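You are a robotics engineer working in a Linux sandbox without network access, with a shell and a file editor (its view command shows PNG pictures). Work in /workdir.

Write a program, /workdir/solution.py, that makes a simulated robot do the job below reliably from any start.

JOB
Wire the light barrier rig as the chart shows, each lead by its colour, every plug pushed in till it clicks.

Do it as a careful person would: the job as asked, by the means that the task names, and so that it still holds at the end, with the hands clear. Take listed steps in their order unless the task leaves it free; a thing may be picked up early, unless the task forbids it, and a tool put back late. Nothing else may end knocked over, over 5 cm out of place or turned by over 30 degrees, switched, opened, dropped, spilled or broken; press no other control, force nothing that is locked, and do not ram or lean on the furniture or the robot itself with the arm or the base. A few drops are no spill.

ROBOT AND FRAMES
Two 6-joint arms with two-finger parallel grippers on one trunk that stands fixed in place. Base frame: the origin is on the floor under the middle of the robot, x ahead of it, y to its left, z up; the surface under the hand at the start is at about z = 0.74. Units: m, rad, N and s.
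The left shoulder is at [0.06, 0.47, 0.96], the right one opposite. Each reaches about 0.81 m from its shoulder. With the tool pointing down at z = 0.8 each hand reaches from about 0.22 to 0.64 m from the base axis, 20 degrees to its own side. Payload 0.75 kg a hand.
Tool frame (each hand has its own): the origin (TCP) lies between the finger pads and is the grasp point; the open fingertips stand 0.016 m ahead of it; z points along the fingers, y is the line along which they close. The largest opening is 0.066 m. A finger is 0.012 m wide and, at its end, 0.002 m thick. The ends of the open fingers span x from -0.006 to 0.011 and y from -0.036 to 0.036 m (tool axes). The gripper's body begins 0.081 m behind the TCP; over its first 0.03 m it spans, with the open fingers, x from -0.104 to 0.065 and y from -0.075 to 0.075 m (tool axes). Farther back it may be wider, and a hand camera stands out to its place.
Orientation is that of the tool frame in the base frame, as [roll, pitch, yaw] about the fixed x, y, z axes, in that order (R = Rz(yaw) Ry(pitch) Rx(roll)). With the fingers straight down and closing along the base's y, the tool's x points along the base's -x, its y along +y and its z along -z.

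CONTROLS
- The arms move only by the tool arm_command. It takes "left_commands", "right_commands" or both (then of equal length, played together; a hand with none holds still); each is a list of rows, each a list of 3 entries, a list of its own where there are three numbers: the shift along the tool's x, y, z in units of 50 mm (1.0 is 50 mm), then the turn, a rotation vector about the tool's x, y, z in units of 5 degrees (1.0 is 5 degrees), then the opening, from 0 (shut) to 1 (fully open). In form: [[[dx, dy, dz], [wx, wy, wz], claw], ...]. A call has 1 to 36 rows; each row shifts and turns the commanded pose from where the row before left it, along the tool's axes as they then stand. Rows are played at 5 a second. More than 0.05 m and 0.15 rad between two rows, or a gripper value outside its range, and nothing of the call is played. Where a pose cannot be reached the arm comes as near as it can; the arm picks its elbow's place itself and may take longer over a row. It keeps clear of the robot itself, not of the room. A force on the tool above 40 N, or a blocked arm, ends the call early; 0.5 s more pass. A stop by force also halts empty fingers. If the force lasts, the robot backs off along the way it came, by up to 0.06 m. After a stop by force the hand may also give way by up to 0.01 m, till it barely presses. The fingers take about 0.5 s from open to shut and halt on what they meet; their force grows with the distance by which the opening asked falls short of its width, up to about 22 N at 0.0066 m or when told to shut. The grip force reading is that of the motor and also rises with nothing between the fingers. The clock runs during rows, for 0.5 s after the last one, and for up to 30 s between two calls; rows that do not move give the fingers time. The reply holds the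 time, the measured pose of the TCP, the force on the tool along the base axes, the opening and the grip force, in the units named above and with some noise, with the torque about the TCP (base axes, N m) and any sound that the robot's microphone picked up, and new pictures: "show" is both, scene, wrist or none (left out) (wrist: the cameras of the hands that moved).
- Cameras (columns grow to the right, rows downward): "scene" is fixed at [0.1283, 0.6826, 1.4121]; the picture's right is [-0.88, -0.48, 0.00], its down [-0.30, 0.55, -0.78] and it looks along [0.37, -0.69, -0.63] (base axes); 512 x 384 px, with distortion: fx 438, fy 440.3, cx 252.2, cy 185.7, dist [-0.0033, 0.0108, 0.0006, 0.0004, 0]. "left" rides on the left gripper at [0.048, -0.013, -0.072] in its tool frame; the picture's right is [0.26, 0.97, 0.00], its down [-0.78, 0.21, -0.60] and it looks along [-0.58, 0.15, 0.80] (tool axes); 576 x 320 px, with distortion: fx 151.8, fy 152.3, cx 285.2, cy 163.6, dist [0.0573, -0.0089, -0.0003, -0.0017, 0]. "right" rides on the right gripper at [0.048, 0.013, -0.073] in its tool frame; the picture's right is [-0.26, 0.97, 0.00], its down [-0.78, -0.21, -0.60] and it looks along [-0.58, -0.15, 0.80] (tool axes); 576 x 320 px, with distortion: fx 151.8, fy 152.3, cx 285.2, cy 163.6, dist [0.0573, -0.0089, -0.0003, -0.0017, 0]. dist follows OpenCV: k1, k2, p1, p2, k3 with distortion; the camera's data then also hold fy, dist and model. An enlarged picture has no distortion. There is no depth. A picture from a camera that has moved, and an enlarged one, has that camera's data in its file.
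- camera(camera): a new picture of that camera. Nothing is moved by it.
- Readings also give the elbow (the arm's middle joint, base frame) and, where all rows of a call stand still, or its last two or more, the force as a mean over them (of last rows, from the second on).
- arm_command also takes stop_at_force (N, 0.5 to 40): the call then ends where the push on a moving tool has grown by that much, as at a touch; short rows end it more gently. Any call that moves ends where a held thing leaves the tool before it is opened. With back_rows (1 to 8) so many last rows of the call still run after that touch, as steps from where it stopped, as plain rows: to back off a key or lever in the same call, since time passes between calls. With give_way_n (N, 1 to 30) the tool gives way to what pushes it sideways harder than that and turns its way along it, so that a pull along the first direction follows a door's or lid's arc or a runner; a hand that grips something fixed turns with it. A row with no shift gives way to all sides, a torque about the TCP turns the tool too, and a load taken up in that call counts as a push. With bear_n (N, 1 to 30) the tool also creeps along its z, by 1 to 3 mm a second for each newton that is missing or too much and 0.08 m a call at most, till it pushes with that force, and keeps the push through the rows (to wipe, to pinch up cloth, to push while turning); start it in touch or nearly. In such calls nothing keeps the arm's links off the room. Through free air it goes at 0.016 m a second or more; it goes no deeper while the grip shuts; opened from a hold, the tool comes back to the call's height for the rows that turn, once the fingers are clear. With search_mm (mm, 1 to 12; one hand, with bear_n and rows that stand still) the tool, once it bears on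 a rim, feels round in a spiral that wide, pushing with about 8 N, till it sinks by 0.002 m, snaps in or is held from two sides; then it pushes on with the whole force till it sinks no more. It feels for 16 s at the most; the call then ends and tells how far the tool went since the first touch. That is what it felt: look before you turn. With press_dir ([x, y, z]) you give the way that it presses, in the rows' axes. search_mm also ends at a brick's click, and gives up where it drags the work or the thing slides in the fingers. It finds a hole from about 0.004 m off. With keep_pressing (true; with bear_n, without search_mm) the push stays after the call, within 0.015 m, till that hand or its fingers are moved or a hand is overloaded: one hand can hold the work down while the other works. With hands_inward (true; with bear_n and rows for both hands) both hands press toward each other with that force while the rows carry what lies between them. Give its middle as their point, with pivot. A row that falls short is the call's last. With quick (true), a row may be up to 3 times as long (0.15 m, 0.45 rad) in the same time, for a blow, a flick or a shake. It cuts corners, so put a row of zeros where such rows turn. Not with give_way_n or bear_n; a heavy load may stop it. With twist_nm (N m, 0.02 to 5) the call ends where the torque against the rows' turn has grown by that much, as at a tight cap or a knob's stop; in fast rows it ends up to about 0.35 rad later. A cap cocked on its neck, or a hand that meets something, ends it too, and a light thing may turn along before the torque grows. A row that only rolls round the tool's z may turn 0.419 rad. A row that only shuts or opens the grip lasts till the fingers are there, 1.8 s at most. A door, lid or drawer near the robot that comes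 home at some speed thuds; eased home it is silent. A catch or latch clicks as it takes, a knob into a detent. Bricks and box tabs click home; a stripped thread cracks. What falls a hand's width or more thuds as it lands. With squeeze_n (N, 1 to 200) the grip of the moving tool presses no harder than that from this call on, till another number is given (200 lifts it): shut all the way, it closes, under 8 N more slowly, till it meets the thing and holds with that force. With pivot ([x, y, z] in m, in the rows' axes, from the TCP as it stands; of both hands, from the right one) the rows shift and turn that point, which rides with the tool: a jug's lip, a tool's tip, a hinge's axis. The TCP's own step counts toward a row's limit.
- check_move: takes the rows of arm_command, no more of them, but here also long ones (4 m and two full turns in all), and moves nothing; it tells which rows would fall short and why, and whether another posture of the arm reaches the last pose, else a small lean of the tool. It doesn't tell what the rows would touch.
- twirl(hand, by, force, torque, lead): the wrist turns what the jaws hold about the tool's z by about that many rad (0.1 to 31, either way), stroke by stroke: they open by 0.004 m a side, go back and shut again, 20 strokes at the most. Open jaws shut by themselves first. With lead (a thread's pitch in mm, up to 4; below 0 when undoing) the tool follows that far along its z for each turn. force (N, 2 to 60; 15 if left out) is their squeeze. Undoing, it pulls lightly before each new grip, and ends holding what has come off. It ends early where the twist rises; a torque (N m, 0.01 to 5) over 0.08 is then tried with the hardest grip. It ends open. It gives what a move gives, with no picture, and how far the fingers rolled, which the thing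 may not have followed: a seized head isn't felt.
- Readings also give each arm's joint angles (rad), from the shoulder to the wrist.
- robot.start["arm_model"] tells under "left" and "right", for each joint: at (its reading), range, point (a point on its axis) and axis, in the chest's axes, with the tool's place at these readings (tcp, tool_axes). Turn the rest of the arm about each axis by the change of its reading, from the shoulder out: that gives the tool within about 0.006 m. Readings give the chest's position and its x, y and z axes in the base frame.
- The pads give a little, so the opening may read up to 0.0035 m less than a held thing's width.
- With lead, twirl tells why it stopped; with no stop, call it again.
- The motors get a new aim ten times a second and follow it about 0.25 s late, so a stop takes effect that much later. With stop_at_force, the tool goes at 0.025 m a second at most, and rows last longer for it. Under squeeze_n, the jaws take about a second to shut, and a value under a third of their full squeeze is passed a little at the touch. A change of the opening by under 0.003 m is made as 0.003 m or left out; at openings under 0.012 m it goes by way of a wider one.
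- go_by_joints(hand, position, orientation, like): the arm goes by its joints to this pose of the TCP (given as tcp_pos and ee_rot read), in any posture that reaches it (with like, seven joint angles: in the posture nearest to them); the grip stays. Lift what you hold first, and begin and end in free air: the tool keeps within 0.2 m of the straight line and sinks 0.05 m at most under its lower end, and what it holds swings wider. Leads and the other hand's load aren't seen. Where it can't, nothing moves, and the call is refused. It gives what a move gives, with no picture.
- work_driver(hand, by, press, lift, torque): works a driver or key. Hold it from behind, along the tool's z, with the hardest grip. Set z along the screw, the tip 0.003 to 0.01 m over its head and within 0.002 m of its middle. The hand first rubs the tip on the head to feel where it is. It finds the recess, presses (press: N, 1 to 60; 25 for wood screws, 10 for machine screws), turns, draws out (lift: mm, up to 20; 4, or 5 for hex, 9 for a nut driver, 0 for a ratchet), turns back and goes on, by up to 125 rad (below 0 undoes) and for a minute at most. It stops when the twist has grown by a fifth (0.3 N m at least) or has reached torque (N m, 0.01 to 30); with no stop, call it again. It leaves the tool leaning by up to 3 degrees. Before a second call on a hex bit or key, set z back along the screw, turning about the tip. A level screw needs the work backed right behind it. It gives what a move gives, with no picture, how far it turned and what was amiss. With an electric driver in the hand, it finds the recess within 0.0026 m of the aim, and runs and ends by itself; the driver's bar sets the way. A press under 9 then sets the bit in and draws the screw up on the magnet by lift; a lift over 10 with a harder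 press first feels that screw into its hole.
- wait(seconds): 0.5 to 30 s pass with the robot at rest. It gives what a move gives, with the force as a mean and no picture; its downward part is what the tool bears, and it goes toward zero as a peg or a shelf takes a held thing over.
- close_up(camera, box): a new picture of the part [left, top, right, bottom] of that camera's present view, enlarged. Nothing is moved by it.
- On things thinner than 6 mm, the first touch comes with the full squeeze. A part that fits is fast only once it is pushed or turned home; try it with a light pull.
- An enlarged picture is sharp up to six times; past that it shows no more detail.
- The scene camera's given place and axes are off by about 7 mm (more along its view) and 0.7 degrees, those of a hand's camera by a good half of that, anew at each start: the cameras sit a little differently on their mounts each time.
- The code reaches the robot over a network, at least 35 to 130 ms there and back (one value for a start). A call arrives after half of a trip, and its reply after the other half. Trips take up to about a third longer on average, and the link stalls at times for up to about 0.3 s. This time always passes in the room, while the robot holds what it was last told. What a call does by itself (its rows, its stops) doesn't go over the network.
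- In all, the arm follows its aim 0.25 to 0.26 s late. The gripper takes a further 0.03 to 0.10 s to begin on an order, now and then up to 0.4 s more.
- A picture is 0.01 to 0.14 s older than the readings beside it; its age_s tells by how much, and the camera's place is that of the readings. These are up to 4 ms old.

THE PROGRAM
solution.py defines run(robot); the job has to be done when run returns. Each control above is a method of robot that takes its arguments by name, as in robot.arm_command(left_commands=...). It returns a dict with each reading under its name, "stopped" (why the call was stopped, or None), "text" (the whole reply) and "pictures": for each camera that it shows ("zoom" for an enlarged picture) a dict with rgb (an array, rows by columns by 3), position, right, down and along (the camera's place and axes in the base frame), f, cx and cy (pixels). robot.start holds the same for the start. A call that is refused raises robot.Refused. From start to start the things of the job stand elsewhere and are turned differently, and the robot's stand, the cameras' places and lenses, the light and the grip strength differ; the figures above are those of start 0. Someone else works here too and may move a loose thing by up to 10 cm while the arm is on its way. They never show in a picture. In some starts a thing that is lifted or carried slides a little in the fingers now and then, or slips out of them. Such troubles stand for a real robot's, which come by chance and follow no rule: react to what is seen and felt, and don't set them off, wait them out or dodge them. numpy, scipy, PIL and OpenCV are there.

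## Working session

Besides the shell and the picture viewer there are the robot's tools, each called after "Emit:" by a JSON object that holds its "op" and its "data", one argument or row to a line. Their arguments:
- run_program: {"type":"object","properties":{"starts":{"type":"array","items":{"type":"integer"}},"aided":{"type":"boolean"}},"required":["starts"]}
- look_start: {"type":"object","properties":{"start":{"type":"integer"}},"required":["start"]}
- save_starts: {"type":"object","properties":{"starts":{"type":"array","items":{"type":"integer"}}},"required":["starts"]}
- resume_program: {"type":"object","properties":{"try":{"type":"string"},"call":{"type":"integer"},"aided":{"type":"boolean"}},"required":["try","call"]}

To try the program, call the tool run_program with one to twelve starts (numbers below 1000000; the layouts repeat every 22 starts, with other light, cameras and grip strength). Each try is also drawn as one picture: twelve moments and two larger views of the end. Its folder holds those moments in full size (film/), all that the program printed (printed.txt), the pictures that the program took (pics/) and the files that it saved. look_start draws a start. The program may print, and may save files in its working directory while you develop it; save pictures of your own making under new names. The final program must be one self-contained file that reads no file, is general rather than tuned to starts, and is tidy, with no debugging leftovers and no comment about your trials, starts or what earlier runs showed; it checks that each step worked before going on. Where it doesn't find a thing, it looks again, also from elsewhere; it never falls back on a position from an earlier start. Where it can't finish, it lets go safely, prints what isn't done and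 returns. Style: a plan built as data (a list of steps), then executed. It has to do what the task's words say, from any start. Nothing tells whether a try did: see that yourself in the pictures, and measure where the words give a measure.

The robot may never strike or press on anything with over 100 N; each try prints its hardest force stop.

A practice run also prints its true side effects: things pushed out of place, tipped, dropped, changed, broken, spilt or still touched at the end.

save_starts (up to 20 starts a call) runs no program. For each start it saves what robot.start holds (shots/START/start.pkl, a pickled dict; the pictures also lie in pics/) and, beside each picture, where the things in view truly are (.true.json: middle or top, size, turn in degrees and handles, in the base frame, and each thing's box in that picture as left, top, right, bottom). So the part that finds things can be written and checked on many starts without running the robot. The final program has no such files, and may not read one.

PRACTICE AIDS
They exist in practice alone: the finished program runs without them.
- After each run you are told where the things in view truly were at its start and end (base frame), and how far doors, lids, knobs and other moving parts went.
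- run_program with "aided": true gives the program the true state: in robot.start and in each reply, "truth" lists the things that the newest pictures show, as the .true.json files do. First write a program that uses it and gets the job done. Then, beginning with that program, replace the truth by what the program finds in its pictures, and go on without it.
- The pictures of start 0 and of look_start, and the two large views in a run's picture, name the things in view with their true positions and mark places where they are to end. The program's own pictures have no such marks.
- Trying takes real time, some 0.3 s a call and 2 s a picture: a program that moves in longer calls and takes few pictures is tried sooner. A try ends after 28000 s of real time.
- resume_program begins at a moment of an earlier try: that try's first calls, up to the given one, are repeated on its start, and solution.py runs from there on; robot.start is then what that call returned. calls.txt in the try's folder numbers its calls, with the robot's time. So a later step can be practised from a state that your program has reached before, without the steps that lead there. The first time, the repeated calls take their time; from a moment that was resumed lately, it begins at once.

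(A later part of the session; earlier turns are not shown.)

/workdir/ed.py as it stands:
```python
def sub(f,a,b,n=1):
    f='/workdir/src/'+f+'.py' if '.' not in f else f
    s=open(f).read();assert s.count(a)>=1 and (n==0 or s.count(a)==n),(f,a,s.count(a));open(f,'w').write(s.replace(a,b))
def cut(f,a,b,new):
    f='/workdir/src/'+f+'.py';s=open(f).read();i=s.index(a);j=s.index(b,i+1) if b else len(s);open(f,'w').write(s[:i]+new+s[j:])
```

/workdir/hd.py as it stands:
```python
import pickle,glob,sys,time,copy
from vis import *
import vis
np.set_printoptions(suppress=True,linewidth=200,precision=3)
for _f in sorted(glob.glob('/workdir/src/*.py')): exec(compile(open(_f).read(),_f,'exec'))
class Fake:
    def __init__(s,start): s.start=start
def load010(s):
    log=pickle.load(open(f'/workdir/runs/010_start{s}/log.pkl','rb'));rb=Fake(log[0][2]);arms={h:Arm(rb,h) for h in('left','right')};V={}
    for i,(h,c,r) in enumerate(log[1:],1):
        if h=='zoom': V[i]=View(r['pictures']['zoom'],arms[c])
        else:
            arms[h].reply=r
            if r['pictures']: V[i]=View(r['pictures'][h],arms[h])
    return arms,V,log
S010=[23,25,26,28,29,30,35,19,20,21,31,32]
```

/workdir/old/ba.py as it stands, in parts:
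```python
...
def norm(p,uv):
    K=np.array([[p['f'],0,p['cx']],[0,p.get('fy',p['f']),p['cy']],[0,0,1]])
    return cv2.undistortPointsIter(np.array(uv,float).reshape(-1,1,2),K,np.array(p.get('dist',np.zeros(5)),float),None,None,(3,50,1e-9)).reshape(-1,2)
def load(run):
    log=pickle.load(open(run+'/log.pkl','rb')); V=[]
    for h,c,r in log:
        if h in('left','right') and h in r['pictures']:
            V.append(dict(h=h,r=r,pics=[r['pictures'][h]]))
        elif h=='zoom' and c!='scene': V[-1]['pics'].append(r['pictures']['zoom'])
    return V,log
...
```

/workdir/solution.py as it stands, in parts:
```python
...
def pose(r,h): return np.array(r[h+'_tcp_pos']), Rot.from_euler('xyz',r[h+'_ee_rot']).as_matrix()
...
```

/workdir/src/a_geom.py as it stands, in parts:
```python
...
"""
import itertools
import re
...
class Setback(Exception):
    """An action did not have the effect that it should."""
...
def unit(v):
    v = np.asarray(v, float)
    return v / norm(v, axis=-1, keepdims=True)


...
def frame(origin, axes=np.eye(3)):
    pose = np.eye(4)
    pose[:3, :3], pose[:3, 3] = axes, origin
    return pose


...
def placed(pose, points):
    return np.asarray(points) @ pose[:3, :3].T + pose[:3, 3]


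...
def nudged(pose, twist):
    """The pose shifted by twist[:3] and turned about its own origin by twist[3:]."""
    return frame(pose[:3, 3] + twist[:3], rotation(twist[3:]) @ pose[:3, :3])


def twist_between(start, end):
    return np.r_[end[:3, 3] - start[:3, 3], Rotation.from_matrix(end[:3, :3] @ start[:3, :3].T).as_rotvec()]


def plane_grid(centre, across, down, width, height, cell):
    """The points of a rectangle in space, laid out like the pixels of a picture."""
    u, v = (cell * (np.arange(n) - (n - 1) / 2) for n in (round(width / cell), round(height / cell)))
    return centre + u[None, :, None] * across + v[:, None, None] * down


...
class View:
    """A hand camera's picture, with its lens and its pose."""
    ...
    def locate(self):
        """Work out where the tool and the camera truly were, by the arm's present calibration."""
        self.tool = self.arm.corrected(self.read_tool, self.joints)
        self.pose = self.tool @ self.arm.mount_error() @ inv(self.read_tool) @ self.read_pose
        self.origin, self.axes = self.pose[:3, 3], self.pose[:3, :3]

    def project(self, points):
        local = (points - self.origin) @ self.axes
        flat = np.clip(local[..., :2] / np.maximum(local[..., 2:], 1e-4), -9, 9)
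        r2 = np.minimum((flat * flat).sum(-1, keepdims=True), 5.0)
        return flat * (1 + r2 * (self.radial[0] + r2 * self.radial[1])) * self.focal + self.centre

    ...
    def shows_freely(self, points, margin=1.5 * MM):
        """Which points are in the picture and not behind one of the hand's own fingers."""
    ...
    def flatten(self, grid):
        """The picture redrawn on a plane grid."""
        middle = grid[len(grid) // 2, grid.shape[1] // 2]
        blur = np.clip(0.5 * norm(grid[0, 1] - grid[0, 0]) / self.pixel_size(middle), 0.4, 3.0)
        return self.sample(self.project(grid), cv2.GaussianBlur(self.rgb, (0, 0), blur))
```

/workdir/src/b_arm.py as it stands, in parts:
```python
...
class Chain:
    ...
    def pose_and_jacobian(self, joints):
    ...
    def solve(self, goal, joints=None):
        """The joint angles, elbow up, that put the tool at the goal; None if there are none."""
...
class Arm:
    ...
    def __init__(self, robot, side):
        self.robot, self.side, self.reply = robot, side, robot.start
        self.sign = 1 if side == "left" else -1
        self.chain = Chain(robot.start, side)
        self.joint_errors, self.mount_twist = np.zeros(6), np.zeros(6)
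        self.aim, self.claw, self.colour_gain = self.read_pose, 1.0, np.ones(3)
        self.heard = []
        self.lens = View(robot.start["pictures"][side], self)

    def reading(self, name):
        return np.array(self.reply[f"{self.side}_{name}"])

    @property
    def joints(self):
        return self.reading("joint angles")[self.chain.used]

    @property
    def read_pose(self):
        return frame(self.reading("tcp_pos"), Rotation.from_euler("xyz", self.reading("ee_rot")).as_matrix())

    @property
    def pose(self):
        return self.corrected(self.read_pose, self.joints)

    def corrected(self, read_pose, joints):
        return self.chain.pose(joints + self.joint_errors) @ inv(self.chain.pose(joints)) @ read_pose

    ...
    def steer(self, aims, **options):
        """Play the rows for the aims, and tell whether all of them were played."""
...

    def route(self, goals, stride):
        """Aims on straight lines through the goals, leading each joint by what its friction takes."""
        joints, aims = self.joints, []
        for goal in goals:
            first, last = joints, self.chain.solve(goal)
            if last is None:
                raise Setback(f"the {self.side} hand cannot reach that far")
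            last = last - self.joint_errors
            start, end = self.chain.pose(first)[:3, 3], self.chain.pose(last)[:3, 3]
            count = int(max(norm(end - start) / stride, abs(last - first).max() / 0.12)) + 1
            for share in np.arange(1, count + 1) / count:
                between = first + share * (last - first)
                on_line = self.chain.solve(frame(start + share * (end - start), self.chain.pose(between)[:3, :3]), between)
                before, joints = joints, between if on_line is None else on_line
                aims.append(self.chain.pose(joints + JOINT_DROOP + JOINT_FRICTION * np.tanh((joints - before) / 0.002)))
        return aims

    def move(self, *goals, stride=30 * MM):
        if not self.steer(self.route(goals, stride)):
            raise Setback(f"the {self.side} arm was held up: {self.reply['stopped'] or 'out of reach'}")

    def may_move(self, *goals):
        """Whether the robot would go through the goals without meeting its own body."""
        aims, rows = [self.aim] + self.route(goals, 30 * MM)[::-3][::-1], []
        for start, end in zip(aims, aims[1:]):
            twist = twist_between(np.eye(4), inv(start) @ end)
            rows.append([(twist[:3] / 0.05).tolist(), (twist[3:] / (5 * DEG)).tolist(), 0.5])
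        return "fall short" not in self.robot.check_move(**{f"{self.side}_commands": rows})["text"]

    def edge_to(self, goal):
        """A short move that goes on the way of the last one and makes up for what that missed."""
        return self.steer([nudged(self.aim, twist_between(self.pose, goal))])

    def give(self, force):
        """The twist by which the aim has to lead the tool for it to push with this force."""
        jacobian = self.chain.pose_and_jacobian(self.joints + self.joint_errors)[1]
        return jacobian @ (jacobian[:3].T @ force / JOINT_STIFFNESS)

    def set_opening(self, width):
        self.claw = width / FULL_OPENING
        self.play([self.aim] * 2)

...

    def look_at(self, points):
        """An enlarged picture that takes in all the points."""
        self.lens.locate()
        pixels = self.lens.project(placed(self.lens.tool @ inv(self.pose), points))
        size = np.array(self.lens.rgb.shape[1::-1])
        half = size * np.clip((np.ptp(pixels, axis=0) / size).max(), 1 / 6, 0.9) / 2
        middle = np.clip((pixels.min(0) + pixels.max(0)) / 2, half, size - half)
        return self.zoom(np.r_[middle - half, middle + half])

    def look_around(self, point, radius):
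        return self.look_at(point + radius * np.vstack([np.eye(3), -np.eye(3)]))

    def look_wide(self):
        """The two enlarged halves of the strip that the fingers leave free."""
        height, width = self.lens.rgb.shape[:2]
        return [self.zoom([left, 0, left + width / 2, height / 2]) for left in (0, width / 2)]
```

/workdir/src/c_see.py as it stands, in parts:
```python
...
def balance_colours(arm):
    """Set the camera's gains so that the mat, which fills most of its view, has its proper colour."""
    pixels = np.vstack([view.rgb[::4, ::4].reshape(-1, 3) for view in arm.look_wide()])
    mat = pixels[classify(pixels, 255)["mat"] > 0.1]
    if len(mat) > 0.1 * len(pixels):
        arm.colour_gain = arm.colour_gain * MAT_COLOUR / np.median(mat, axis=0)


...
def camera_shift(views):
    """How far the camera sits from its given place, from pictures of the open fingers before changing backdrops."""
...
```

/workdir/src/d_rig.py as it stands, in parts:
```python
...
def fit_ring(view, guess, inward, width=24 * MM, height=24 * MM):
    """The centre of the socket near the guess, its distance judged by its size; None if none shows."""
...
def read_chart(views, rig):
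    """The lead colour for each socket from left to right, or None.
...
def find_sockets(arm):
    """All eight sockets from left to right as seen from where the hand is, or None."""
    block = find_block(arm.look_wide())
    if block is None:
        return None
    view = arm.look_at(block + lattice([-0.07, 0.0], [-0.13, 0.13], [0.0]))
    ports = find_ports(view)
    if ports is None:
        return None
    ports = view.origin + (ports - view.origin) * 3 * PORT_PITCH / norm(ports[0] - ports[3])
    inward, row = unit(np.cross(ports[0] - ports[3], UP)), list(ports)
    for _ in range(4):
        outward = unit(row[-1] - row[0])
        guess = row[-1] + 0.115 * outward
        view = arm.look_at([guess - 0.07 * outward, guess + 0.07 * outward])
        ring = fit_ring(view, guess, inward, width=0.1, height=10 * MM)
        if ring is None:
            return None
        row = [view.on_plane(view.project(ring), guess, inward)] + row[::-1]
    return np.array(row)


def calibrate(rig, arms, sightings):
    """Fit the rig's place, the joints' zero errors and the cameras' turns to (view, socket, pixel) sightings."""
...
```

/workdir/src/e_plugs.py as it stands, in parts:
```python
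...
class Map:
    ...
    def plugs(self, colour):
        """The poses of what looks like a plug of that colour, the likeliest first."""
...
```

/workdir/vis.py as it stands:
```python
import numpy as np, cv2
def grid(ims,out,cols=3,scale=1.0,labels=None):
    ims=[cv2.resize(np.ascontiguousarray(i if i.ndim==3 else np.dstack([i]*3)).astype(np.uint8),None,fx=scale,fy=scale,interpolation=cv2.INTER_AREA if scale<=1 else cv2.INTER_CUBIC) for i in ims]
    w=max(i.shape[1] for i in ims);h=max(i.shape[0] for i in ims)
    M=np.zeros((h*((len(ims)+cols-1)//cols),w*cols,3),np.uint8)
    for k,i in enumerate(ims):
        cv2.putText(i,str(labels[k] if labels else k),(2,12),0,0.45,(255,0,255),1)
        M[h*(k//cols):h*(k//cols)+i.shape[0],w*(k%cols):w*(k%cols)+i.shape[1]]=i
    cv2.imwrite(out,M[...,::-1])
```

```bash
cd /workdir && cat > e1.py <<'E'
from ed import *
sub('b_arm',"self.play([self.aim] * 2)","self.steer([self.aim] * 2)")
sub('b_arm',"        self.heard = []\n","        self.lean, self.heard = np.zeros(6), []\n")
cut('b_arm',"    def route(","    def set_opening",'''    def route(self, goals, stride):
        """Aims on straight lines through the goals, leading each joint by what its friction takes."""
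        joints, aims = self.joints, []
        for goal in goals:
            first, last = joints, self.chain.solve(goal)
            if last is None:
                raise Setback(f"the {self.side} hand cannot reach that far")
            last = last - self.joint_errors
            start, end = self.chain.pose(first)[:3, 3], self.chain.pose(last)[:3, 3]
            count = int(max(norm(end - start) / stride, abs(last - first).max() / 0.12)) + 1
            for share in np.arange(1, count + 1) / count:
                between = first + share * (last - first)
                on_line = frame(start + share * (end - start), self.chain.pose(between)[:3, :3])
                solved = self.chain.solve(on_line, between)
                before, joints = joints, between if solved is None else solved
                self.lean_toward(joints - before)
                aims.append(self.chain.pose(joints + JOINT_DROOP + JOINT_FRICTION * self.lean))
        return aims

    def lean_toward(self, turns):
        """Note which way (-1 to 1) each joint is driven against its friction, and give the change."""
        before, self.lean = self.lean, np.clip(self.lean + turns / 0.002, -1, 1)
        return self.lean - before

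    def move(self, *goals, stride=35 * MM):
        if not self.steer(self.route(goals, stride)):
            raise Setback(f"the {self.side} arm was held up: {self.reply['stopped'] or 'out of reach'}")

    def edge_to(self, goal):
        """A short move that also makes up for what the last one missed."""
        miss, jacobian = twist_between(self.pose, goal), self.jacobian
        reversal = 0.8 * JOINT_FRICTION * self.lean_toward(np.linalg.solve(jacobian, miss))
        if not self.steer([nudged(self.aim, miss + jacobian @ reversal)]):
            raise Setback(f"the {self.side} hand met something")

    def pushing(self, aim, force):
        """Where to aim so that the tool stays where the given aim puts it and pushes with this force."""
        joints = self.joints
        lead = self.jacobian[:3].T @ force / JOINT_STIFFNESS
        return nudged(aim, twist_between(self.chain.pose(joints), self.chain.pose(joints + lead)))

''')
sub('b_arm','''    def corrected(''','''    @property
    def jacobian(self):
        return self.chain.pose_and_jacobian(self.joints + self.joint_errors)[1]

    def corrected(''')
sub('d_rig','''    return np.array(row)


def calibrate''','''    return np.array(row), view


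def calibrate''')
E
python e1.py
cat > src/g_job.py <<'E'

# ----------------------------------------------------------------------------------- the job
# Stations are x, y, z (m), yaw, pitch (degrees) for the left hand.

PARKING = (0.30, 0.42, 1.05, -15, 0)
SURVEY_STATIONS = ((0.35, 0.17, 1.03, -15, -15), (0.40, 0.17, 1.03, -15, 8))
RIG_STATIONS = ((0.35, 0.15, 0.93, -15, 42), (0.31, 0.08, 0.93, -15, 40), (0.40, 0.08, 0.95, -15, 48))
FINGER_BOX = (170, 85, 406, 216)


class Job:
    """The robot at the bench, with what it has found out and done so far."""

    def __init__(self, robot):
        self.arms = [Arm(robot, "right"), Arm(robot, "left")]
        self.rig, self.wiring, self.sightings = None, None, []
        self.active, self.seated = None, set()

    def park(self, arm):
        arm.move(arm.station(*PARKING))

    def use(self, arm):
        """Let this arm have the bench to itself."""
        if self.active not in (None, arm):
            self.park(self.active)
        self.active = arm

    def tune_camera(self, arm):
        views = [arm.zoom(FINGER_BOX)]
        for station in SURVEY_STATIONS + RIG_STATIONS:
            arm.move(arm.station(*station))
            views.append(arm.zoom(FINGER_BOX))
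            if station == SURVEY_STATIONS[-1]:
                balance_colours(arm)
            if station in RIG_STATIONS and (shift := camera_shift(views)) is not None:
                arm.mount_twist[:3] = shift
                return
        raise Setback(f"the {arm.side} camera does not show its fingers")

    def find_rig(self, arm):
        for station in RIG_STATIONS:
            arm.move(arm.station(*station))
            if found := find_sockets(arm):
                sockets, view = found
                self.rig = self.rig or Rig(sockets)
                self.sightings += [(view, socket, pixel) for socket, pixel in enumerate(view.project(sockets))]
                r = calibrate(self.rig, self.arms, self.sightings)
                print('  cal', np.round(r[-16:], 1))  #dev
                return
        raise Setback(f"the {arm.side} camera does not show the rig")

    def measure_rig(self, arm):
        """Calibrate the arm by taking the sockets' bearings from several postures."""
        self.use(arm)
        self.tune_camera(arm)
        self.find_rig(arm)
        face = self.rig.pose[0, 3]
        for station in ((face - 0.09, 0.12, 0.86, 15, 35, -25), (face - 0.12, 0.12, 0.93, -70, 15),
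                        (0.34, 0.40, 0.98, -45, 35), (face - 0.12, 0.30, 0.84, 0, 45)):
            arm.move(arm.station(*station))
            whole = arm.present_view()
            shown = np.flatnonzero(whole.shows_freely(self.rig.sockets, margin=6 * MM)
                                   & (unit(self.rig.sockets - whole.origin) @ self.rig.inward > 0.4))
            n = len(self.sightings)  #dev
            for socket in shown[np.unique(np.linspace(0, len(shown) - 1, min(3, len(shown))).astype(int))]:
                view = arm.look_around(self.rig.sockets[socket], 25 * MM)
                ring = fit_ring(view, self.rig.sockets[socket], self.rig.inward)
                if ring is not None:
                    self.sightings.append((view, socket, view.project(ring)))
            r = calibrate(self.rig, self.arms, self.sightings)
            print('  cal', shown, [int(s[1]) for s in self.sightings[n:]], np.round(r[2 * n:], 1))  #dev
        print(arm.side, 'rms', r.std().round(2), 'max', abs(r).max().round(1), arm.joint_errors * 1e3, arm.mount_twist * 1e3, self.rig.pose[:2, 3] * 1e3, self.rig.places * 1e3)  #dev

    def read_wiring(self):
        arm, face = self.active, self.rig.pose[0, 3]
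        for station in ((face - 0.14, 0.10, 1.03, -20, 60), (face - 0.18, 0.16, 1.0, -15, 68), (face - 0.1, 0.04, 1.06, -20, 55)):
            arm.move(arm.station(*station))
            if wiring := read_chart(arm.look_wide(), self.rig):
                print(DEBUG[-1])  #dev
                self.wiring = wiring
                return
        raise Setback("the chart cannot be read")
E
python - <<'E'
from ed import *
cut('b_arm','    def look_at(','        size = np.array','''    def present_view(self):
        """The camera's whole field as it stands now, without a new picture."""
        view = copy.copy(self.lens)
        view.read_pose = self.read_pose @ inv(view.read_tool) @ view.read_pose
        view.joints, view.read_tool, view.opening = self.joints, self.read_pose, self.reading("opening")
        view.locate()
        return view

    def look_at(self, points):
        """An enlarged picture that takes in all the points."""
        pixels = self.present_view().project(np.asarray(points))
''')
sub('a_geom','import itertools','import copy\nimport itertools')
E
cat > devtail.py <<'E'


# ---- development harness
import sys, pickle, time, traceback
np.set_printoptions(suppress=True, linewidth=220, precision=1)
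LOG = []; FITS = []
class Recorder:
    def __init__(s, robot):
        s.robot = robot; s.start = robot.start; s.Refused = robot.Refused; LOG.append(('start', {}, robot.start))
    def __getattr__(s, name):
        def call(**kw):
            r = getattr(s.robot, name)(**kw)
            q = dict(r); q['pictures'] = {k: {a: b for a, b in p.items() if a != 'rgb'} for k, p in (r.get('pictures') or {}).items()}
            LOG.append((name, kw, q))
            if r.get('stopped') or r.get('heard') or 'out of reach' in r['text']:
                print('   !!', len(LOG) - 1, r.get('stopped'), r.get('heard'), 'OUT OF REACH' if 'out of reach' in r['text'] else '')
            return r
        return call
def now():
    return '[%d t=%.0f]' % (len(LOG) - 1, next(r['clock'] for _, _, r in LOG[::-1] if 'clock' in r))
def truth_of(colour, pose):
    c = placed(pose, [-.0325, 0, 0])
    T = [np.array(t['centre']) for t in LOG[-1][2].get('truth') or [] if t['name'] == colour + ' plug']
    return min(((t - c) @ pose[:3, :3] * 1e3 for t in T), key=norm, default=None)
def _wrap(f):
    def g(view, *a, **k):
        DEBUG.clear(); r = f(view, *a, **k)
        d = {n: v for n, v in vars(view).items() if n not in ('rgb', 'arm')}
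        FITS.append(dict(f=f.__name__, view=d, gain=view.arm.colour_gain, side=view.arm.side, a=a, k=k, r=r))
        return r
    return g
_zoom = Arm.zoom
def zoom(s, box):
    v = _zoom(s, box); v.call = len(LOG) - 1; return v
Arm.zoom = zoom
fit_plug = _wrap(fit_plug); fit_ring = _wrap(fit_ring)
_run = run
def run(robot):
    if not hasattr(robot, 'replay'): sys.stdout = open('out.txt', 'w', buffering=1)
    t = time.time()
    try: _run(Recorder(robot))
    except Exception: traceback.print_exc(file=sys.stdout)
    finally:
        print('END', now(), 'real %.0f cpu %.0f' % (time.time() - t, time.process_time()))
        if not hasattr(robot, 'replay'): pickle.dump((LOG, FITS), open('log.pkl', 'wb'))
E
cat > build.py <<'E'
import glob,sys,re
def text(final=False,extra=None):
    s=''
    for f in sorted(glob.glob('/workdir/src/[a-z]*.py')):
        t=open(f).read();s+=('\n' if s else '')+t
    if final: return ''.join(l for l in s.splitlines(True) if not l.rstrip().endswith('#dev'))
    return s+'\nDEBUG=[]\n'+(open(extra).read() if extra else '')+open('/workdir/devtail.py').read()
if __name__=='__main__':
    a=sys.argv[1:];s=text(a==['final'],a[0] if a and a[0]!='final' else None);compile(s,'solution.py','exec');open('/workdir/solution.py','w').write(s);print(len(s.splitlines()),'lines')
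E
cat > x1.py <<'E'
def run(robot):
    job=Job(robot)
    for a in job.arms: job.park(a)
    for a in job.arms: job.measure_rig(a);print(now())
    job.read_wiring();print(now(),job.wiring)
    for arm in job.arms[::-1]:
        job.use(arm);views=[];T=[]
        for st in SURVEY_STATIONS:
            arm.move(arm.station(*st));views+=arm.look_wide();T+=LOG[-1][2]['truth']+LOG[-2][2]['truth']
        LOG[-1][2]['truth']=T
        m=Map(views,frame([.35,0,LYING_HEIGHT]),.44,1.1,2*MM)
        for c in COLOURS: print(arm.side,c,[truth_of(c,p) for p in m.plugs(c)[:2]])
E
python build.py x1.py
```

```text
890 lines
```

Emit:
{"op": "run_program", "data": {
  "starts": [0,1,3,4,8,19],
  "aided": true
}}

```text
start 0: the program ran to its end; ended at 82 s after 80 calls; force stops 0; side effects: none; picture: runs/018_start0/film.png
truly, at the start (base frame, m): yellow lead middle [0.324, 0.308, 0.743]; yellow plug middle [0.316, 0.149, 0.747], turned 178.0 degrees; yellow plug middle [0.362, 0.153, 0.747], turned 16.0 degrees; orange lead middle [0.36, -0.143, 0.748]; orange plug middle [0.373, 0.012, 0.747], turned 164.0 degrees; orange plug middle [0.418, 0.004, 0.747], turned -7.0 degrees; black lead middle [0.468, 0.329, 0.743]; black plug middle [0.477, 0.169, 0.747], turned 180.0 degrees; black plug middle [0.522, 0.179, 0.747], turned -176.0 degrees; purple lead middle [0.415, -0.232, 0.743]; purple plug middle [0.32, -0.104, 0.747], turned -158.0 degrees; purple plug middle [0.36, -0.082, 0.747], turned 36.0 degrees
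truly, at the end (base frame, m): yellow lead middle [0.324, 0.308, 0.743]; yellow plug middle [0.316, 0.149, 0.747], turned 178.0 degrees; yellow plug middle [0.362, 0.153, 0.747], turned 16.0 degrees; orange lead middle [0.36, -0.143, 0.748]; orange plug middle [0.373, 0.012, 0.747], turned 164.0 degrees; orange plug middle [0.418, 0.004, 0.747], turned -7.0 degrees; black lead middle [0.468, 0.329, 0.743]; black plug middle [0.477, 0.169, 0.747], turned 180.0 degrees; black plug middle [0.522, 0.179, 0.747], turned -176.0 degrees; purple lead middle [0.415, -0.232, 0.743]; purple plug middle [0.32, -0.104, 0.747], turned -158.0 degrees; purple plug middle [0.36, -0.082, 0.747], turned 36.0 degrees
  cal [-0.  -0.1 -0.  -0.1  0.6 -0.1 -0.7  0.2 -0.6  0.1  0.8  0.2 -0.  -0.1 -0.  -0.2]
  cal [4 5 6] [4, 5, 6] [ 0.  -0.1  0.5 -0.  -0.2 -0.1]
  cal [2 3 4 5 6] [2, 4, 6] [ 1.   0.2  0.4  0.  -0.4 -0.2]
  cal [6 7] [6, 7] [ 0.3 -0.3 -0.1 -0.4]
  cal [7] [7] [-1.   1.9]
right rms 0.7 max 1.9 [ 0.  -1.  -1.5 43.  26.1 26.4] [-5.3  2.2  2.2 -2.5 -2.5  0.7] [556.7  17.8] [ 314.5  194.8   72.    24.   -24.   -72.  -195.  -314.9]
[32 t=32]
  cal [ 0.2 -0.2 -0.  -0.1  0.2  0.3  0.1  0.2 -0.3  0.3 -0.3  0.1 -0.4 -0.1  0.4 -0.2]
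  cal [2 3 4] [2, 3, 4] [ 0.1  0.2 -0.1 -0.3  0.2 -0.5]
  cal [1 2 3 4 5] [1, 3, 5] [ 0.2 -0.7  0.3 -0.2 -0.6  0.5]
  cal [0 1 2] [0, 1, 2] [ 0.7  2.   0.9  0.8  1.6 -0.4]
  cal [0] [0] [-0.2 -0.2]
left rms 0.88 max 2.7 [ 14.9   4.3  -3.8 -29.4  -1.   46.1] [ 7.   1.5 -3.7  0.4  4.4 -0.3] [564.9   9.6] [ 314.   194.2   72.    24.   -24.   -72.  -195.  -314.9]
[64 t=66]
Counter({('yellow', 'orange', 'orange', 'yellow', 'purple', 'black', 'black', 'purple'): 15, ('orange', 'yellow', 'orange', 'yellow', 'purple', 'black', 'black', 'purple'): 1})
[67 t=69] ('yellow', 'orange', 'orange', 'yellow', 'purple', 'black', 'black', 'purple')
left yellow [array([-0.7,  0.5, -0.3]), array([-0.7,  0.5, -0.3])]
left orange [array([ 4.4,  0.4, -0.3]), array([ 4.3,  0.2, -0.3])]
left black [array([-0.7, -0.1, -0.3]), array([ 1.5,  0.4, -0.3])]
left purple [array([ 5.5, -0.2, -0.3]), array([ 2.8, -0.9, -0.3])]
right yellow [array([ 5.2, -0.3, -0.3]), array([-232.8, -207. ,   -0.3])]
right orange [array([-3.6, -0.7, -0.3]), array([-3.8,  0.1, -0.3])]
right black [array([-160.8,  296. ,   -0.3]), array([-160.8,  276. ,   -0.3])]
right purple [array([-1.6, -0.2, -0.3]), array([-1.7, -0.6, -0.3])]
END [80 t=82] real 104 cpu 13

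start 1: the program ran to its end; ended at 82 s after 79 calls; force stops 0; side effects: none; picture: runs/018_start1/film.png
truly, at the start (base frame, m): yellow lead middle [0.246, 0.323, 0.743]; yellow plug middle [0.284, 0.167, 0.747], turned -163.0 degrees; yellow plug middle [0.327, 0.185, 0.747], turned 32.0 degrees; orange lead middle [0.357, -0.259, 0.744]; orange plug middle [0.425, -0.113, 0.748], turned 164.0 degrees; orange plug middle [0.452, -0.135, 0.748], turned -35.0 degrees; black lead middle [0.431, 0.205, 0.743]; black plug middle [0.437, 0.045, 0.747], turned 179.0 degrees; black plug middle [0.482, 0.053, 0.747], turned -178.0 degrees; purple lead middle [0.363, -0.114, 0.743]; purple plug middle [0.274, 0.019, 0.747], turned -160.0 degrees; purple plug middle [0.316, 0.039, 0.747], turned -155.0 degrees; wiring chart middle [0.743, -0.01, 0.873], turned -79.0 degrees
truly, at the end (base frame, m): yellow lead middle [0.246, 0.323, 0.743]; yellow plug middle [0.284, 0.167, 0.747], turned -163.0 degrees; yellow plug middle [0.327, 0.185, 0.747], turned 32.0 degrees; orange lead middle [0.357, -0.259, 0.744]; orange plug middle [0.425, -0.113, 0.748], turned 164.0 degrees; orange plug middle [0.452, -0.135, 0.748], turned -35.0 degrees; black lead middle [0.431, 0.205, 0.743]; black plug middle [0.437, 0.045, 0.747], turned 179.0 degrees; black plug middle [0.482, 0.053, 0.747], turned -178.0 degrees; purple lead middle [0.363, -0.114, 0.743]; purple plug middle [0.274, 0.019, 0.747], turned -160.0 degrees; purple plug middle [0.316, 0.039, 0.747], turned -155.0 degrees; wiring chart middle [0.743, -0.01, 0.873], turned -79.0 degrees
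  cal [-0.  -0.2  0.   0.1  0.1  0.1  0.   0.1  0.   0.2 -0.1  0.1 -0.  -0.1 -0.  -0.1]
  cal [3 4 5] [3, 4, 5] [-0.2 -0.  -0.2 -0.1  0.2  0. ]
  cal [2 3 4 6] [2, 3, 6] [ 0.5  0.1  0.4 -0.1 -0.4 -0.4]
  cal [6 7] [6, 7] [-0.9 -1.6 -1.6 -0.8]
  cal [7] [7] [-0.4 -0.2]
right rms 0.68 max 1.7 [ -0.    1.9  -2.6 -15.3  -1.1  15.4] [ 1.3 -1.8 -2.6 -5.8 -0.9  0.1] [519.7   7.6] [ 314.9  195.1   72.    24.   -24.   -72.  -195.2 -315.3]
[32 t=32]
  cal [-0.2 -0.2  0.1 -0.2  0.   0.1  0.1  0.1  0.4  0.2  0.4  0.2 -0.1 -0.2 -0.2 -0.1]
  cal [2 3 4] [2, 3, 4] [-0.1 -0.3 -1.  -0.5 -0.1  0.5]
  cal [1 2 3 4 5] [1, 3, 5] [-1.  -1.2  1.3  0.8 -0.1  3. ]
  cal [0 1] [0, 1] [ 0.2  0.4 -1.3  1.2]
  cal [0] [0] [ 2.1 -3.1]
left rms 1.01 max 3.1 [-15.9  -7.5  10.2  32.8  18.4 -17.8] [-4.3 -3.7 -4.6 -4.3 -3.6  0.1] [513.4  12.9] [ 314.3  194.4   72.    24.   -24.   -72.  -194.9 -315. ]
[63 t=66]
Counter({('yellow', 'orange', 'orange', 'yellow', 'purple', 'black', 'black', 'purple'): 18, ('yellow', 'orange', 'orange', 'yellow', 'purple', 'black', 'purple', 'black'): 1})
[66 t=69] ('yellow', 'orange', 'orange', 'yellow', 'purple', 'black', 'black', 'purple')
left yellow [array([ 2.7,  2.3, -0.3]), array([ 3. ,  3.2, -0.3])]
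left orange [array([-0.3, -0.3,  0.7]), array([-1.6, -1.6,  0.7])]
left black [array([ 1.5,  0.4, -0.3]), array([ 1.8,  1.3, -0.3])]
left purple [array([-0.7, -0.6, -0.3]), array([-0.7, -0.6, -0.3])]
right yellow [array([ 7.1,  2.6, -0.3]), array([-319.2,  -79.7,   -0.3])]
right orange [array([-3.3, -2.6,  0.7]), array([-2.8, -3.5,  0.7])]
right black [array([ 7.8,  0.8, -0.3]), array([ 7.5,  1.4, -0.3])]
right purple [array([-5.9, -2.8, -0.3]), array([-5.9, -2.8, -0.3])]
END [79 t=82] real 109 cpu 13

start 3: the program ran to its end; ended at 86 s after 86 calls; force stops 0; side effects: none; picture: runs/018_start3/film.png
truly, at the start (base frame, m): yellow lead middle [0.274, 0.339, 0.743]; yellow plug middle [0.211, 0.192, 0.747], turned 157.0 degrees; yellow plug middle [0.256, 0.18, 0.747], turned -5.0 degrees; orange lead middle [0.41, -0.189, 0.743]; orange plug middle [0.32, -0.064, 0.747], turned -150.0 degrees; orange plug middle [0.357, -0.038, 0.747], turned 38.0 degrees; black lead middle [0.428, 0.305, 0.743]; black plug middle [0.359, 0.166, 0.747], turned 139.0 degrees; black plug middle [0.399, 0.145, 0.747], turned 150.0 degrees; purple lead middle [0.28, -0.297, 0.743]; purple plug middle [0.237, -0.143, 0.747], turned 32.0 degrees; wiring chart middle [0.668, -0.07, 0.873], turned -90.0 degrees
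truly, at the end (base frame, m): yellow lead middle [0.274, 0.339, 0.743]; yellow plug middle [0.211, 0.192, 0.747], turned 157.0 degrees; yellow plug middle [0.256, 0.18, 0.747], turned -5.0 degrees; orange lead middle [0.41, -0.189, 0.743]; orange plug middle [0.32, -0.064, 0.747], turned -150.0 degrees; orange plug middle [0.357, -0.038, 0.747], turned 38.0 degrees; black lead middle [0.428, 0.305, 0.743]; black plug middle [0.359, 0.166, 0.747], turned 139.0 degrees; black plug middle [0.399, 0.145, 0.747], turned 150.0 degrees; purple lead middle [0.28, -0.297, 0.743]; purple plug middle [0.237, -0.143, 0.747], turned 32.0 degrees; wiring chart middle [0.668, -0.07, 0.873], turned -90.0 degrees
  cal [-0.  -0.1 -0.  -0.2 -0.2  0.2  0.2  0.2  0.1  0.2 -0.1  0.1 -0.  -0.3 -0.  -0. ]
  cal [3 4 5] [3, 4, 5] [-0.7  0.   0.4 -0.7  0.1  0.5]
  cal [2 3 4 5 6] [2, 4, 6] [ 0.7  0.4 -0.5 -0.1 -0.2  0.4]
  cal [6 7] [6, 7] [-0.2 -0.8 -0.2  0.3]
  cal [7] [7] [ 0.2 -0.8]
right rms 0.44 max 1.2 [  0.    1.1  -0.8  -2.4 -13.  -25.1] [ 1.4 -1.7 -1.9  4.7  2.6 -0.5] [468.9   8.7] [ 314.3  194.8   72.    24.   -24.   -72.  -194.5 -314.5]
[32 t=32]
  cal [ 0.1 -0.1  0.1 -0.2  0.3  0.4 -0.3  0.3 -0.5  0.1 -0.7  0.2  0.2 -0.3  0.6 -0.3]
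  cal [2 3 4] [2, 3, 4] [-0.5 -1.3 -0.4 -0.4 -0.2  0.9]
  cal [1 2 3 4 5] [1, 3, 5] [ 0.2 -1.3 -0.4  0.1 -2.1  2.7]
  cal [0 1] [0, 1] [ 4.  -1.7  2.1 -1.9]
  cal [0] [0] [ 0.7 -1.3]
left rms 1.35 max 5.3 [-8.9  0.  -4.4  8.7 40.3 33. ] [-6.8  2.  -0.1  4.3 -3.  -0.6] [464.1  13.4] [ 315.   195.3   72.    24.   -24.   -72.  -195.  -314.8]
[70 t=69]
Counter({('yellow', 'orange', 'orange', 'yellow', 'purple', 'black', 'black', 'purple'): 16})
[73 t=73] ('yellow', 'orange', 'orange', 'yellow', 'purple', 'black', 'black', 'purple')
left yellow [array([-0.7,  4.2, -0.3]), array([-1. ,  5.2, -0.3])]
left orange [array([ 1.6,  0.1, -0.3])]
left black [array([ 1.3,  3.5, -0.3]), array([ 2.6,  3.1, -0.3])]
left purple [array([ 3.4,  2.2, -0.3]), array([ 4. ,  2.9, -0.3])]
right yellow [array([ 5.6,  3.8, -0.3]), array([ 3.4,  4.3, -0.3])]
right orange [array([-3.4,  0.2, -0.3]), array([-5.7,  0.5, -0.3])]
right black [array([ 7.5,  4.8, -0.3]), array([ 9.3,  3.5, -0.3])]
right purple [array([-1.3,  0.7, -0.3]), array([-1.1, -1.5, -0.3])]
END [86 t=86] real 114 cpu 14

start 4: the program ran to its end; ended at 84 s after 78 calls; force stops 0; side effects: none; picture: runs/018_start4/film.png
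truly, at the start (base frame, m): yellow lead middle [0.235, 0.14, 0.743]; yellow plug middle [0.258, -0.018, 0.747], turned -167.0 degrees; yellow plug middle [0.302, -0.005, 0.747], turned -174.0 degrees; orange lead middle [0.363, -0.254, 0.743]; orange plug middle [0.384, -0.093, 0.747], turned 146.0 degrees; orange plug middle [0.424, -0.116, 0.747], turned -26.0 degrees; black lead middle [0.365, 0.153, 0.743]; black plug middle [0.385, -0.006, 0.747], turned -176.0 degrees; black plug middle [0.429, 0.006, 0.747], turned -172.0 degrees; purple lead middle [0.307, -0.447, 0.743]; purple plug middle [0.275, -0.291, 0.747], turned 174.0 degrees; purple plug middle [0.321, -0.288, 0.747], turned 10.0 degrees; wiring chart middle [0.723, -0.13, 0.873], turned -88.0 degrees
truly, at the end (base frame, m): yellow lead middle [0.235, 0.14, 0.743]; yellow plug middle [0.258, -0.018, 0.747], turned -167.0 degrees; yellow plug middle [0.302, -0.005, 0.747], turned -174.0 degrees; orange lead middle [0.363, -0.254, 0.743]; orange plug middle [0.384, -0.093, 0.747], turned 146.0 degrees; orange plug middle [0.424, -0.116, 0.747], turned -26.0 degrees; black lead middle [0.365, 0.153, 0.743]; black plug middle [0.385, -0.006, 0.747], turned -176.0 degrees; black plug middle [0.429, 0.006, 0.747], turned -172.0 degrees; purple lead middle [0.307, -0.447, 0.743]; purple plug middle [0.275, -0.291, 0.747], turned 174.0 degrees; purple plug middle [0.321, -0.288, 0.747], turned 10.0 degrees; wiring chart middle [0.723, -0.13, 0.873], turned -88.0 degrees
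  cal [-0.  -0.  -0.  -0.2  0.8  0.1 -1.   0.2 -0.8  0.1  1.1 -0.   0.   0.  -0.  -0.3]
  cal [2 3 4 5] [2, 3, 5] [-0.2  0.4 -0.3  0.4  0.2 -0.1]
  cal [2 3 4 5] [2, 3, 5] [ 1.   0.2  0.1 -0.3 -0.3  0.1]
  cal [5 6 7] [5, 6, 7] [ 1.9  0.6  0.5 -0.2 -1.9 -1.7]
  cal [6] [6] [-3.2  0. ]
right rms 0.92 max 3.2 [ -0.   -1.6   1.5  52.5 -14.  -14.8] [ 1.5 -0.3 -5.1 -8.8 -9.2 -0. ] [513.1 -79.5] [ 312.1  193.9   72.    24.   -24.   -72.  -195.  -316.6]
[33 t=32]
  cal [-0.4 -0.4  0.3 -0.3  1.5  0.1  0.6 -0.   0.2  0.2 -0.1  0.1  0.3  0.2 -1.5 -0. ]
  cal [1 2] [1, 2] [ 0.1 -0.3 -0.1  0.1]
  cal [0 1 2 3] [0, 1, 3] [-1.2 -1.5  1.2  0.4  0.4  3.9]
  cal [0 1] [0, 1] [-4.3  3.6 -0.2  3.8]
  cal [] [] []
left rms 1.41 max 4.3 [ -4.8   1.8  10.9   1.2 -13.3 -44.5] [-6.2  5.8 -2.8  1.9 -2.9  1.3] [517.7 -84.9] [ 310.8  193.1   72.    24.   -24.   -72.  -195.  -316.6]
[62 t=67]
Counter({('yellow', 'orange', 'orange', 'yellow', 'purple', 'black', 'black', 'purple'): 17})
[65 t=70] ('yellow', 'orange', 'orange', 'yellow', 'purple', 'black', 'black', 'purple')
left yellow [array([-2.7, -3.7, -0.3]), array([-1.2, -2. , -0.3])]
left orange [array([-1.7,  0.6, -0.3]), array([ 0.9,  2.1, -0.3])]
left black [array([-0.5, -3.2, -0.3]), array([-0.5, -3.2, -0.3])]
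left purple []
right yellow [array([ 5.1, -1.6, -0.3]), array([ 6.1, -1.9, -0.3])]
right orange [array([-5.2, -1.4, -0.3]), array([-4.3, -0.9, -0.3])]
right black [array([ 6.3, -0.9, -0.3]), array([ 6.1, -2.4, -0.3])]
right purple [array([-1.8,  2. , -0.3]), array([-2.8,  2. , -0.3])]
END [78 t=84] real 107 cpu 13

start 8: the program ran to its end; ended at 16 s after 29 calls; force stops 0; side effects: none; picture: runs/018_start8/film.png
truly, at the start (base frame, m): yellow lead middle [0.277, 0.315, 0.743]; yellow plug middle [0.276, 0.155, 0.747], turned -179.0 degrees; yellow plug middle [0.322, 0.162, 0.747], turned 29.0 degrees; orange lead middle [0.444, -0.22, 0.743]; orange plug middle [0.427, -0.061, 0.747], turned 173.0 degrees; orange plug middle [0.473, -0.063, 0.747], turned 9.0 degrees; black lead middle [0.411, 0.415, 0.743]; black plug middle [0.481, 0.271, 0.747], turned -157.0 degrees; black plug middle [0.519, 0.297, 0.747], turned -154.0 degrees; purple lead middle [0.387, -0.079, 0.743]; purple plug middle [0.42, 0.062, 0.747], turned 176.0 degrees; purple plug middle [0.465, 0.062, 0.747], turned 6.0 degrees
truly, at the end (base frame, m): yellow lead middle [0.277, 0.315, 0.743]; yellow plug middle [0.322, 0.162, 0.747], turned 29.0 degrees; orange lead middle [0.444, -0.22, 0.743]; orange plug middle [0.427, -0.061, 0.747], turned 173.0 degrees; orange plug middle [0.473, -0.063, 0.747], turned 9.0 degrees; black lead middle [0.411, 0.415, 0.743]; black plug middle [0.481, 0.271, 0.747], turned -157.0 degrees; black plug middle [0.519, 0.297, 0.747], turned -154.0 degrees; purple lead middle [0.387, -0.079, 0.743]; purple plug middle [0.42, 0.062, 0.747], turned 176.0 degrees; purple plug middle [0.465, 0.062, 0.747], turned 6.0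 degrees; wiring chart middle [0.793, 0.098, 0.873], turned -83.0 degrees
Traceback (most recent call last):
  File "solution.py", line 886, in run
    try: _run(Recorder(robot))
         ~~~~^^^^^^^^^^^^^^^^^
  File "solution.py", line 837, in run
    for a in job.arms: job.measure_rig(a);print(now())
                       ~~~~~~~~~~~~~~~^^^
  File "solution.py", line 805, in measure_rig
    self.find_rig(arm)
    ~~~~~~~~~~~~~^^^^^
  File "solution.py", line 799, in find_rig
    raise Setback(f"the {arm.side} camera does not show the rig")
<run_path>.Setback: the right camera does not show the rig
END [29 t=15] real 27 cpu 1

start 19: the program ran to its end; ended at 18 s after 31 calls; force stops 0; side effects: none; picture: runs/018_start19/film.png
truly, at the start (base frame, m): yellow lead middle [0.239, 0.301, 0.743]; yellow plug middle [0.212, 0.143, 0.747], turned 171.0 degrees; yellow plug middle [0.259, 0.142, 0.747], turned 9.0 degrees; orange lead middle [0.27, -0.149, 0.743]; orange plug middle [0.275, 0.012, 0.747], turned 144.0 degrees; orange plug middle [0.314, -0.011, 0.747], turned -27.0 degrees; black lead middle [0.434, 0.369, 0.743]; black plug middle [0.394, 0.214, 0.747], turned 162.0 degrees; black plug middle [0.44, 0.209, 0.747], turned 166.0 degrees; purple lead middle [0.225, -0.27, 0.743]; purple plug middle [0.187, -0.114, 0.747], turned 178.0 degrees; purple plug middle [0.233, -0.11, 0.747], turned 14.0 degrees; wiring chart middle [0.685, 0.093, 0.873], turned -97.0 degrees
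truly, at the end (base frame, m): yellow lead middle [0.239, 0.301, 0.743]; yellow plug middle [0.212, 0.143, 0.747], turned 171.0 degrees; yellow plug middle [0.259, 0.142, 0.747], turned 9.0 degrees; orange lead middle [0.27, -0.149, 0.743]; orange plug middle [0.275, 0.012, 0.747], turned 144.0 degrees; orange plug middle [0.314, -0.011, 0.747], turned -27.0 degrees; black lead middle [0.434, 0.369, 0.743]; black plug middle [0.394, 0.214, 0.747], turned 162.0 degrees; black plug middle [0.44, 0.209, 0.747], turned 166.0 degrees; purple lead middle [0.225, -0.27, 0.743]; purple plug middle [0.187, -0.114, 0.747], turned 178.0 degrees; purple plug middle [0.233, -0.11, 0.747], turned 14.0 degrees; wiring chart middle [0.685, 0.093, 0.873], turned -97.0 degrees
Traceback (most recent call last):
  File "solution.py", line 886, in run
    try: _run(Recorder(robot))
         ~~~~^^^^^^^^^^^^^^^^^
  File "solution.py", line 837, in run
    for a in job.arms: job.measure_rig(a);print(now())
                       ~~~~~~~~~~~~~~~^^^
  File "solution.py", line 805, in measure_rig
    self.find_rig(arm)
    ~~~~~~~~~~~~~^^^^^
  File "solution.py", line 799, in find_rig
    raise Setback(f"the {arm.side} camera does not show the rig")
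<run_path>.Setback: the right camera does not show the rig
END [31 t=18] real 25 cpu 1
```

```bash
cd /workdir && for d in runs/018_*; do echo $d; cat $d/out.txt | sed 's/array//g; s/  */ /g'; done
```

```text
runs/018_start0
runs/018_start1
runs/018_start19
runs/018_start3
runs/018_start4
runs/018_start8cat: runs/018_start0/out.txt: No such file or directory
cat: runs/018_start1/out.txt: No such file or directory
cat: runs/018_start19/out.txt: No such file or directory
cat: runs/018_start3/out.txt: No such file or directory
cat: runs/018_start4/out.txt: No such file or directory
cat: runs/018_start8/out.txt: No such file or directory
```

```bash
cd /workdir && sed -i "s/not hasattr(robot, 'replay')/'REPLAY' not in globals()/" devtail.py && cat > pics.py <<'E'
import sys,glob,cv2,vis,os
if os.path.exists('v/a.png'):os.remove('v/a.png')
ims=[];lab=[];cols=int(sys.argv[1]);scale=float(sys.argv[2])
for a in sys.argv[3:]:
    run,rng=a.split(':');n,s=run.split('_');d=f'runs/{int(n):03d}_start{s}'
    F={int(os.path.basename(f).split('_')[0]):f for f in glob.glob(d+'/pics/*.png')}
    for r in rng.split(','):
        lo,hi=(r.split('-')*2)[:2]
        for k in range(int(lo),int(hi)+1):
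            if k in F: ims.append(cv2.imread(F[k])[...,::-1]);lab.append(f'{s}:{k}')
vis.grid(ims,'v/a.png',cols,scale,lab);print(len(ims),ims[0].shape)
E
python pics.py 4 0.6 18_8:12-29 18_19:12-19
```

```text
20 (320, 576, 3)
```

View /workdir/v/a.png

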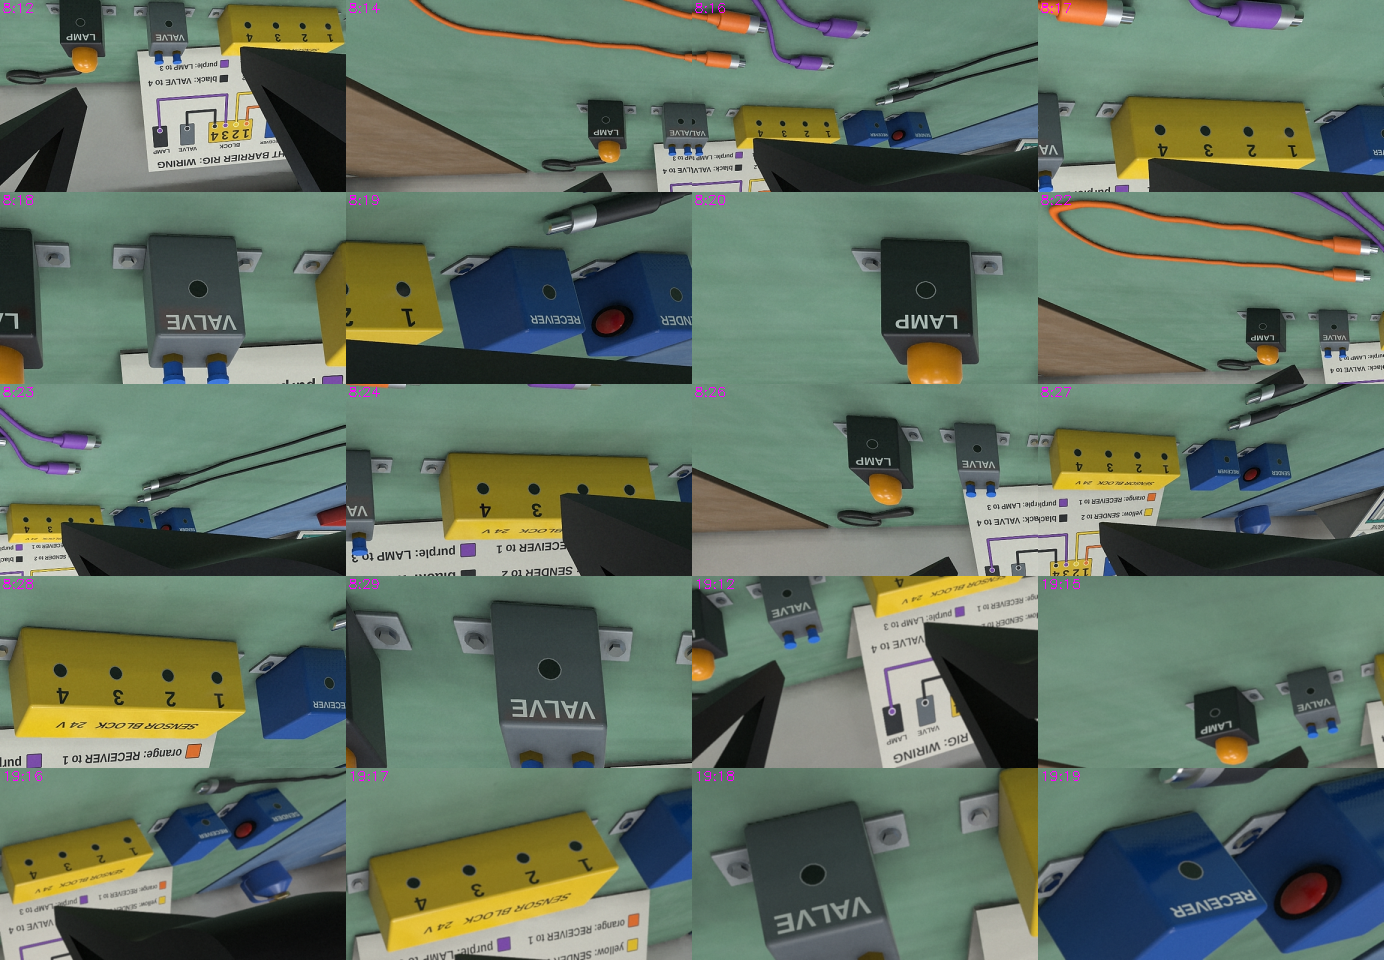

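```bash
cd /workdir && cat > t3.py <<'E'
from hd import *
import json
for s,k0 in ((8,15),(8,26),(19,15),(19,21),(19,27)):
    st=pickle.load(open(f'shots/{s}/start.pkl','rb'));a=Arm(Fake(st),'right')
    F=sorted(f for f in glob.glob(f'runs/018_start{s}/pics/*zoom.png') if int(f.split('/')[-1][:3])>=k0)
    def zoom(box):
        f=F.pop(0);p=json.load(open(f[:-3]+'json'));p['rgb']=cv2.imread(f)[...,::-1];return View(p,a)
    a.zoom=zoom;DEBUG.clear()
    try: r=find_sockets(a)
    except Exception as e: r=e
    print(s,k0,r if not isinstance(r,tuple) else r[0],np.array(DEBUG))
E
python t3.py
```

```text
8 15 None []
8 26 None [[0.805 0.333 0.612]
 [0.253 0.368 0.572]]
19 15 None [[0.323 0.179 0.723]
 [0.379 0.285 1.252]]
19 21 None [[0.428 0.169 0.852]
 [0.456 0.266 1.115]]
19 27 None []
```

```bash
cd /workdir && cat > t3.py <<'E'
from hd import *
import json
ims=[];_fr=find_ring;_fit=fit_ring
def find_ring(view,guess,inward,w,h):
    c,s=_fr(view,guess,inward,w,h);print('   ',(c-guess)*1e3,s)
    im=view.flatten(plane_grid(guess, np.cross(inward, UP), -UP, w + 16 * MM, h + 16 * MM, .0005));ims.append(im);return c,s
for s,k0 in ((8,14),(8,26),(19,15),(19,21)):
    st=pickle.load(open(f'shots/{s}/start.pkl','rb'));a=Arm(Fake(st),'right')
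    F=sorted(f for f in glob.glob(f'runs/018_start{s}/pics/*zoom.png') if int(f.split('/')[-1][:3])>=k0)
    def zoom(box):
        f=F.pop(0);p=json.load(open(f[:-3]+'json'));p['rgb']=cv2.imread(f)[...,::-1];return View(p,a)
    a.zoom=zoom;DEBUG.clear()
    try: r=find_sockets(a)
    except Exception as e: r=e
    print(s,k0,r if not isinstance(r,tuple) else r[0],np.array(DEBUG))
vis.grid(ims,'v/a.png',3,2)
E
rm v/a.png; python t3.py
```

```text
8 14 None [[0.729 0.334 0.517]
 [0.364 0.409 0.658]]
8 26 None [[0.805 0.333 0.612]
 [0.253 0.368 0.572]]
19 15 None [[0.323 0.179 0.723]
 [0.379 0.285 1.252]]
19 21 None [[0.428 0.169 0.852]
 [0.456 0.266 1.115]]Traceback (most recent call last):
  File "/workdir/t3.py", line 16, in <module>
    vis.grid(ims,'v/a.png',3,2)
    ~~~~~~~~^^^^^^^^^^^^^^^^^^^
  File "/workdir/vis.py", line 4, in grid
    w=max(i.shape[1] for i in ims);h=max(i.shape[0] for i in ims)
ValueError: max() iterable argument is empty
```

View /workdir/v/a.png

```text
The path /workdir/v/a.png does not exist. Please provide a valid path.
```

```bash
cd /workdir && sed -i 's/^for s,k0/import hd;hd.find_ring=find_ring\nfor s,k0/' t3.py && python t3.py
```

```text
    [1.255 5.611 0.25 ] 0.7293374
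    [ 5.294 23.665  0.25 ] 0.36412382
    [ 8.569 38.303 -1.75 ] 0.013657093
8 14 None [[0.729 0.334 0.517]
 [0.364 0.409 0.658]]
    [1.071 5.649 0.25 ] 0.8048034
    [ 4.423 23.334  0.75 ] 0.25300083
    [ 10.011  52.81  -12.25 ] 0.066060446
8 26 None [[0.805 0.333 0.612]
 [0.253 0.368 0.572]]
    [  4.85  -26.815  -0.25 ] 0.3229293
    [ 1.29  -7.134  0.25 ] 0.37933978
    [  8.054 -44.527  -1.75 ] 0.04314537
19 15 None [[0.323 0.179 0.723]
 [0.379 0.285 1.252]]
    [  5.112 -26.257   0.25 ] 0.428193
    [ 1.386 -7.116  0.25 ] 0.4563201
    [  8.648 -44.416  -1.25 ] 0.0569952
19 21 None [[0.428 0.169 0.852]
 [0.456 0.266 1.115]]
```

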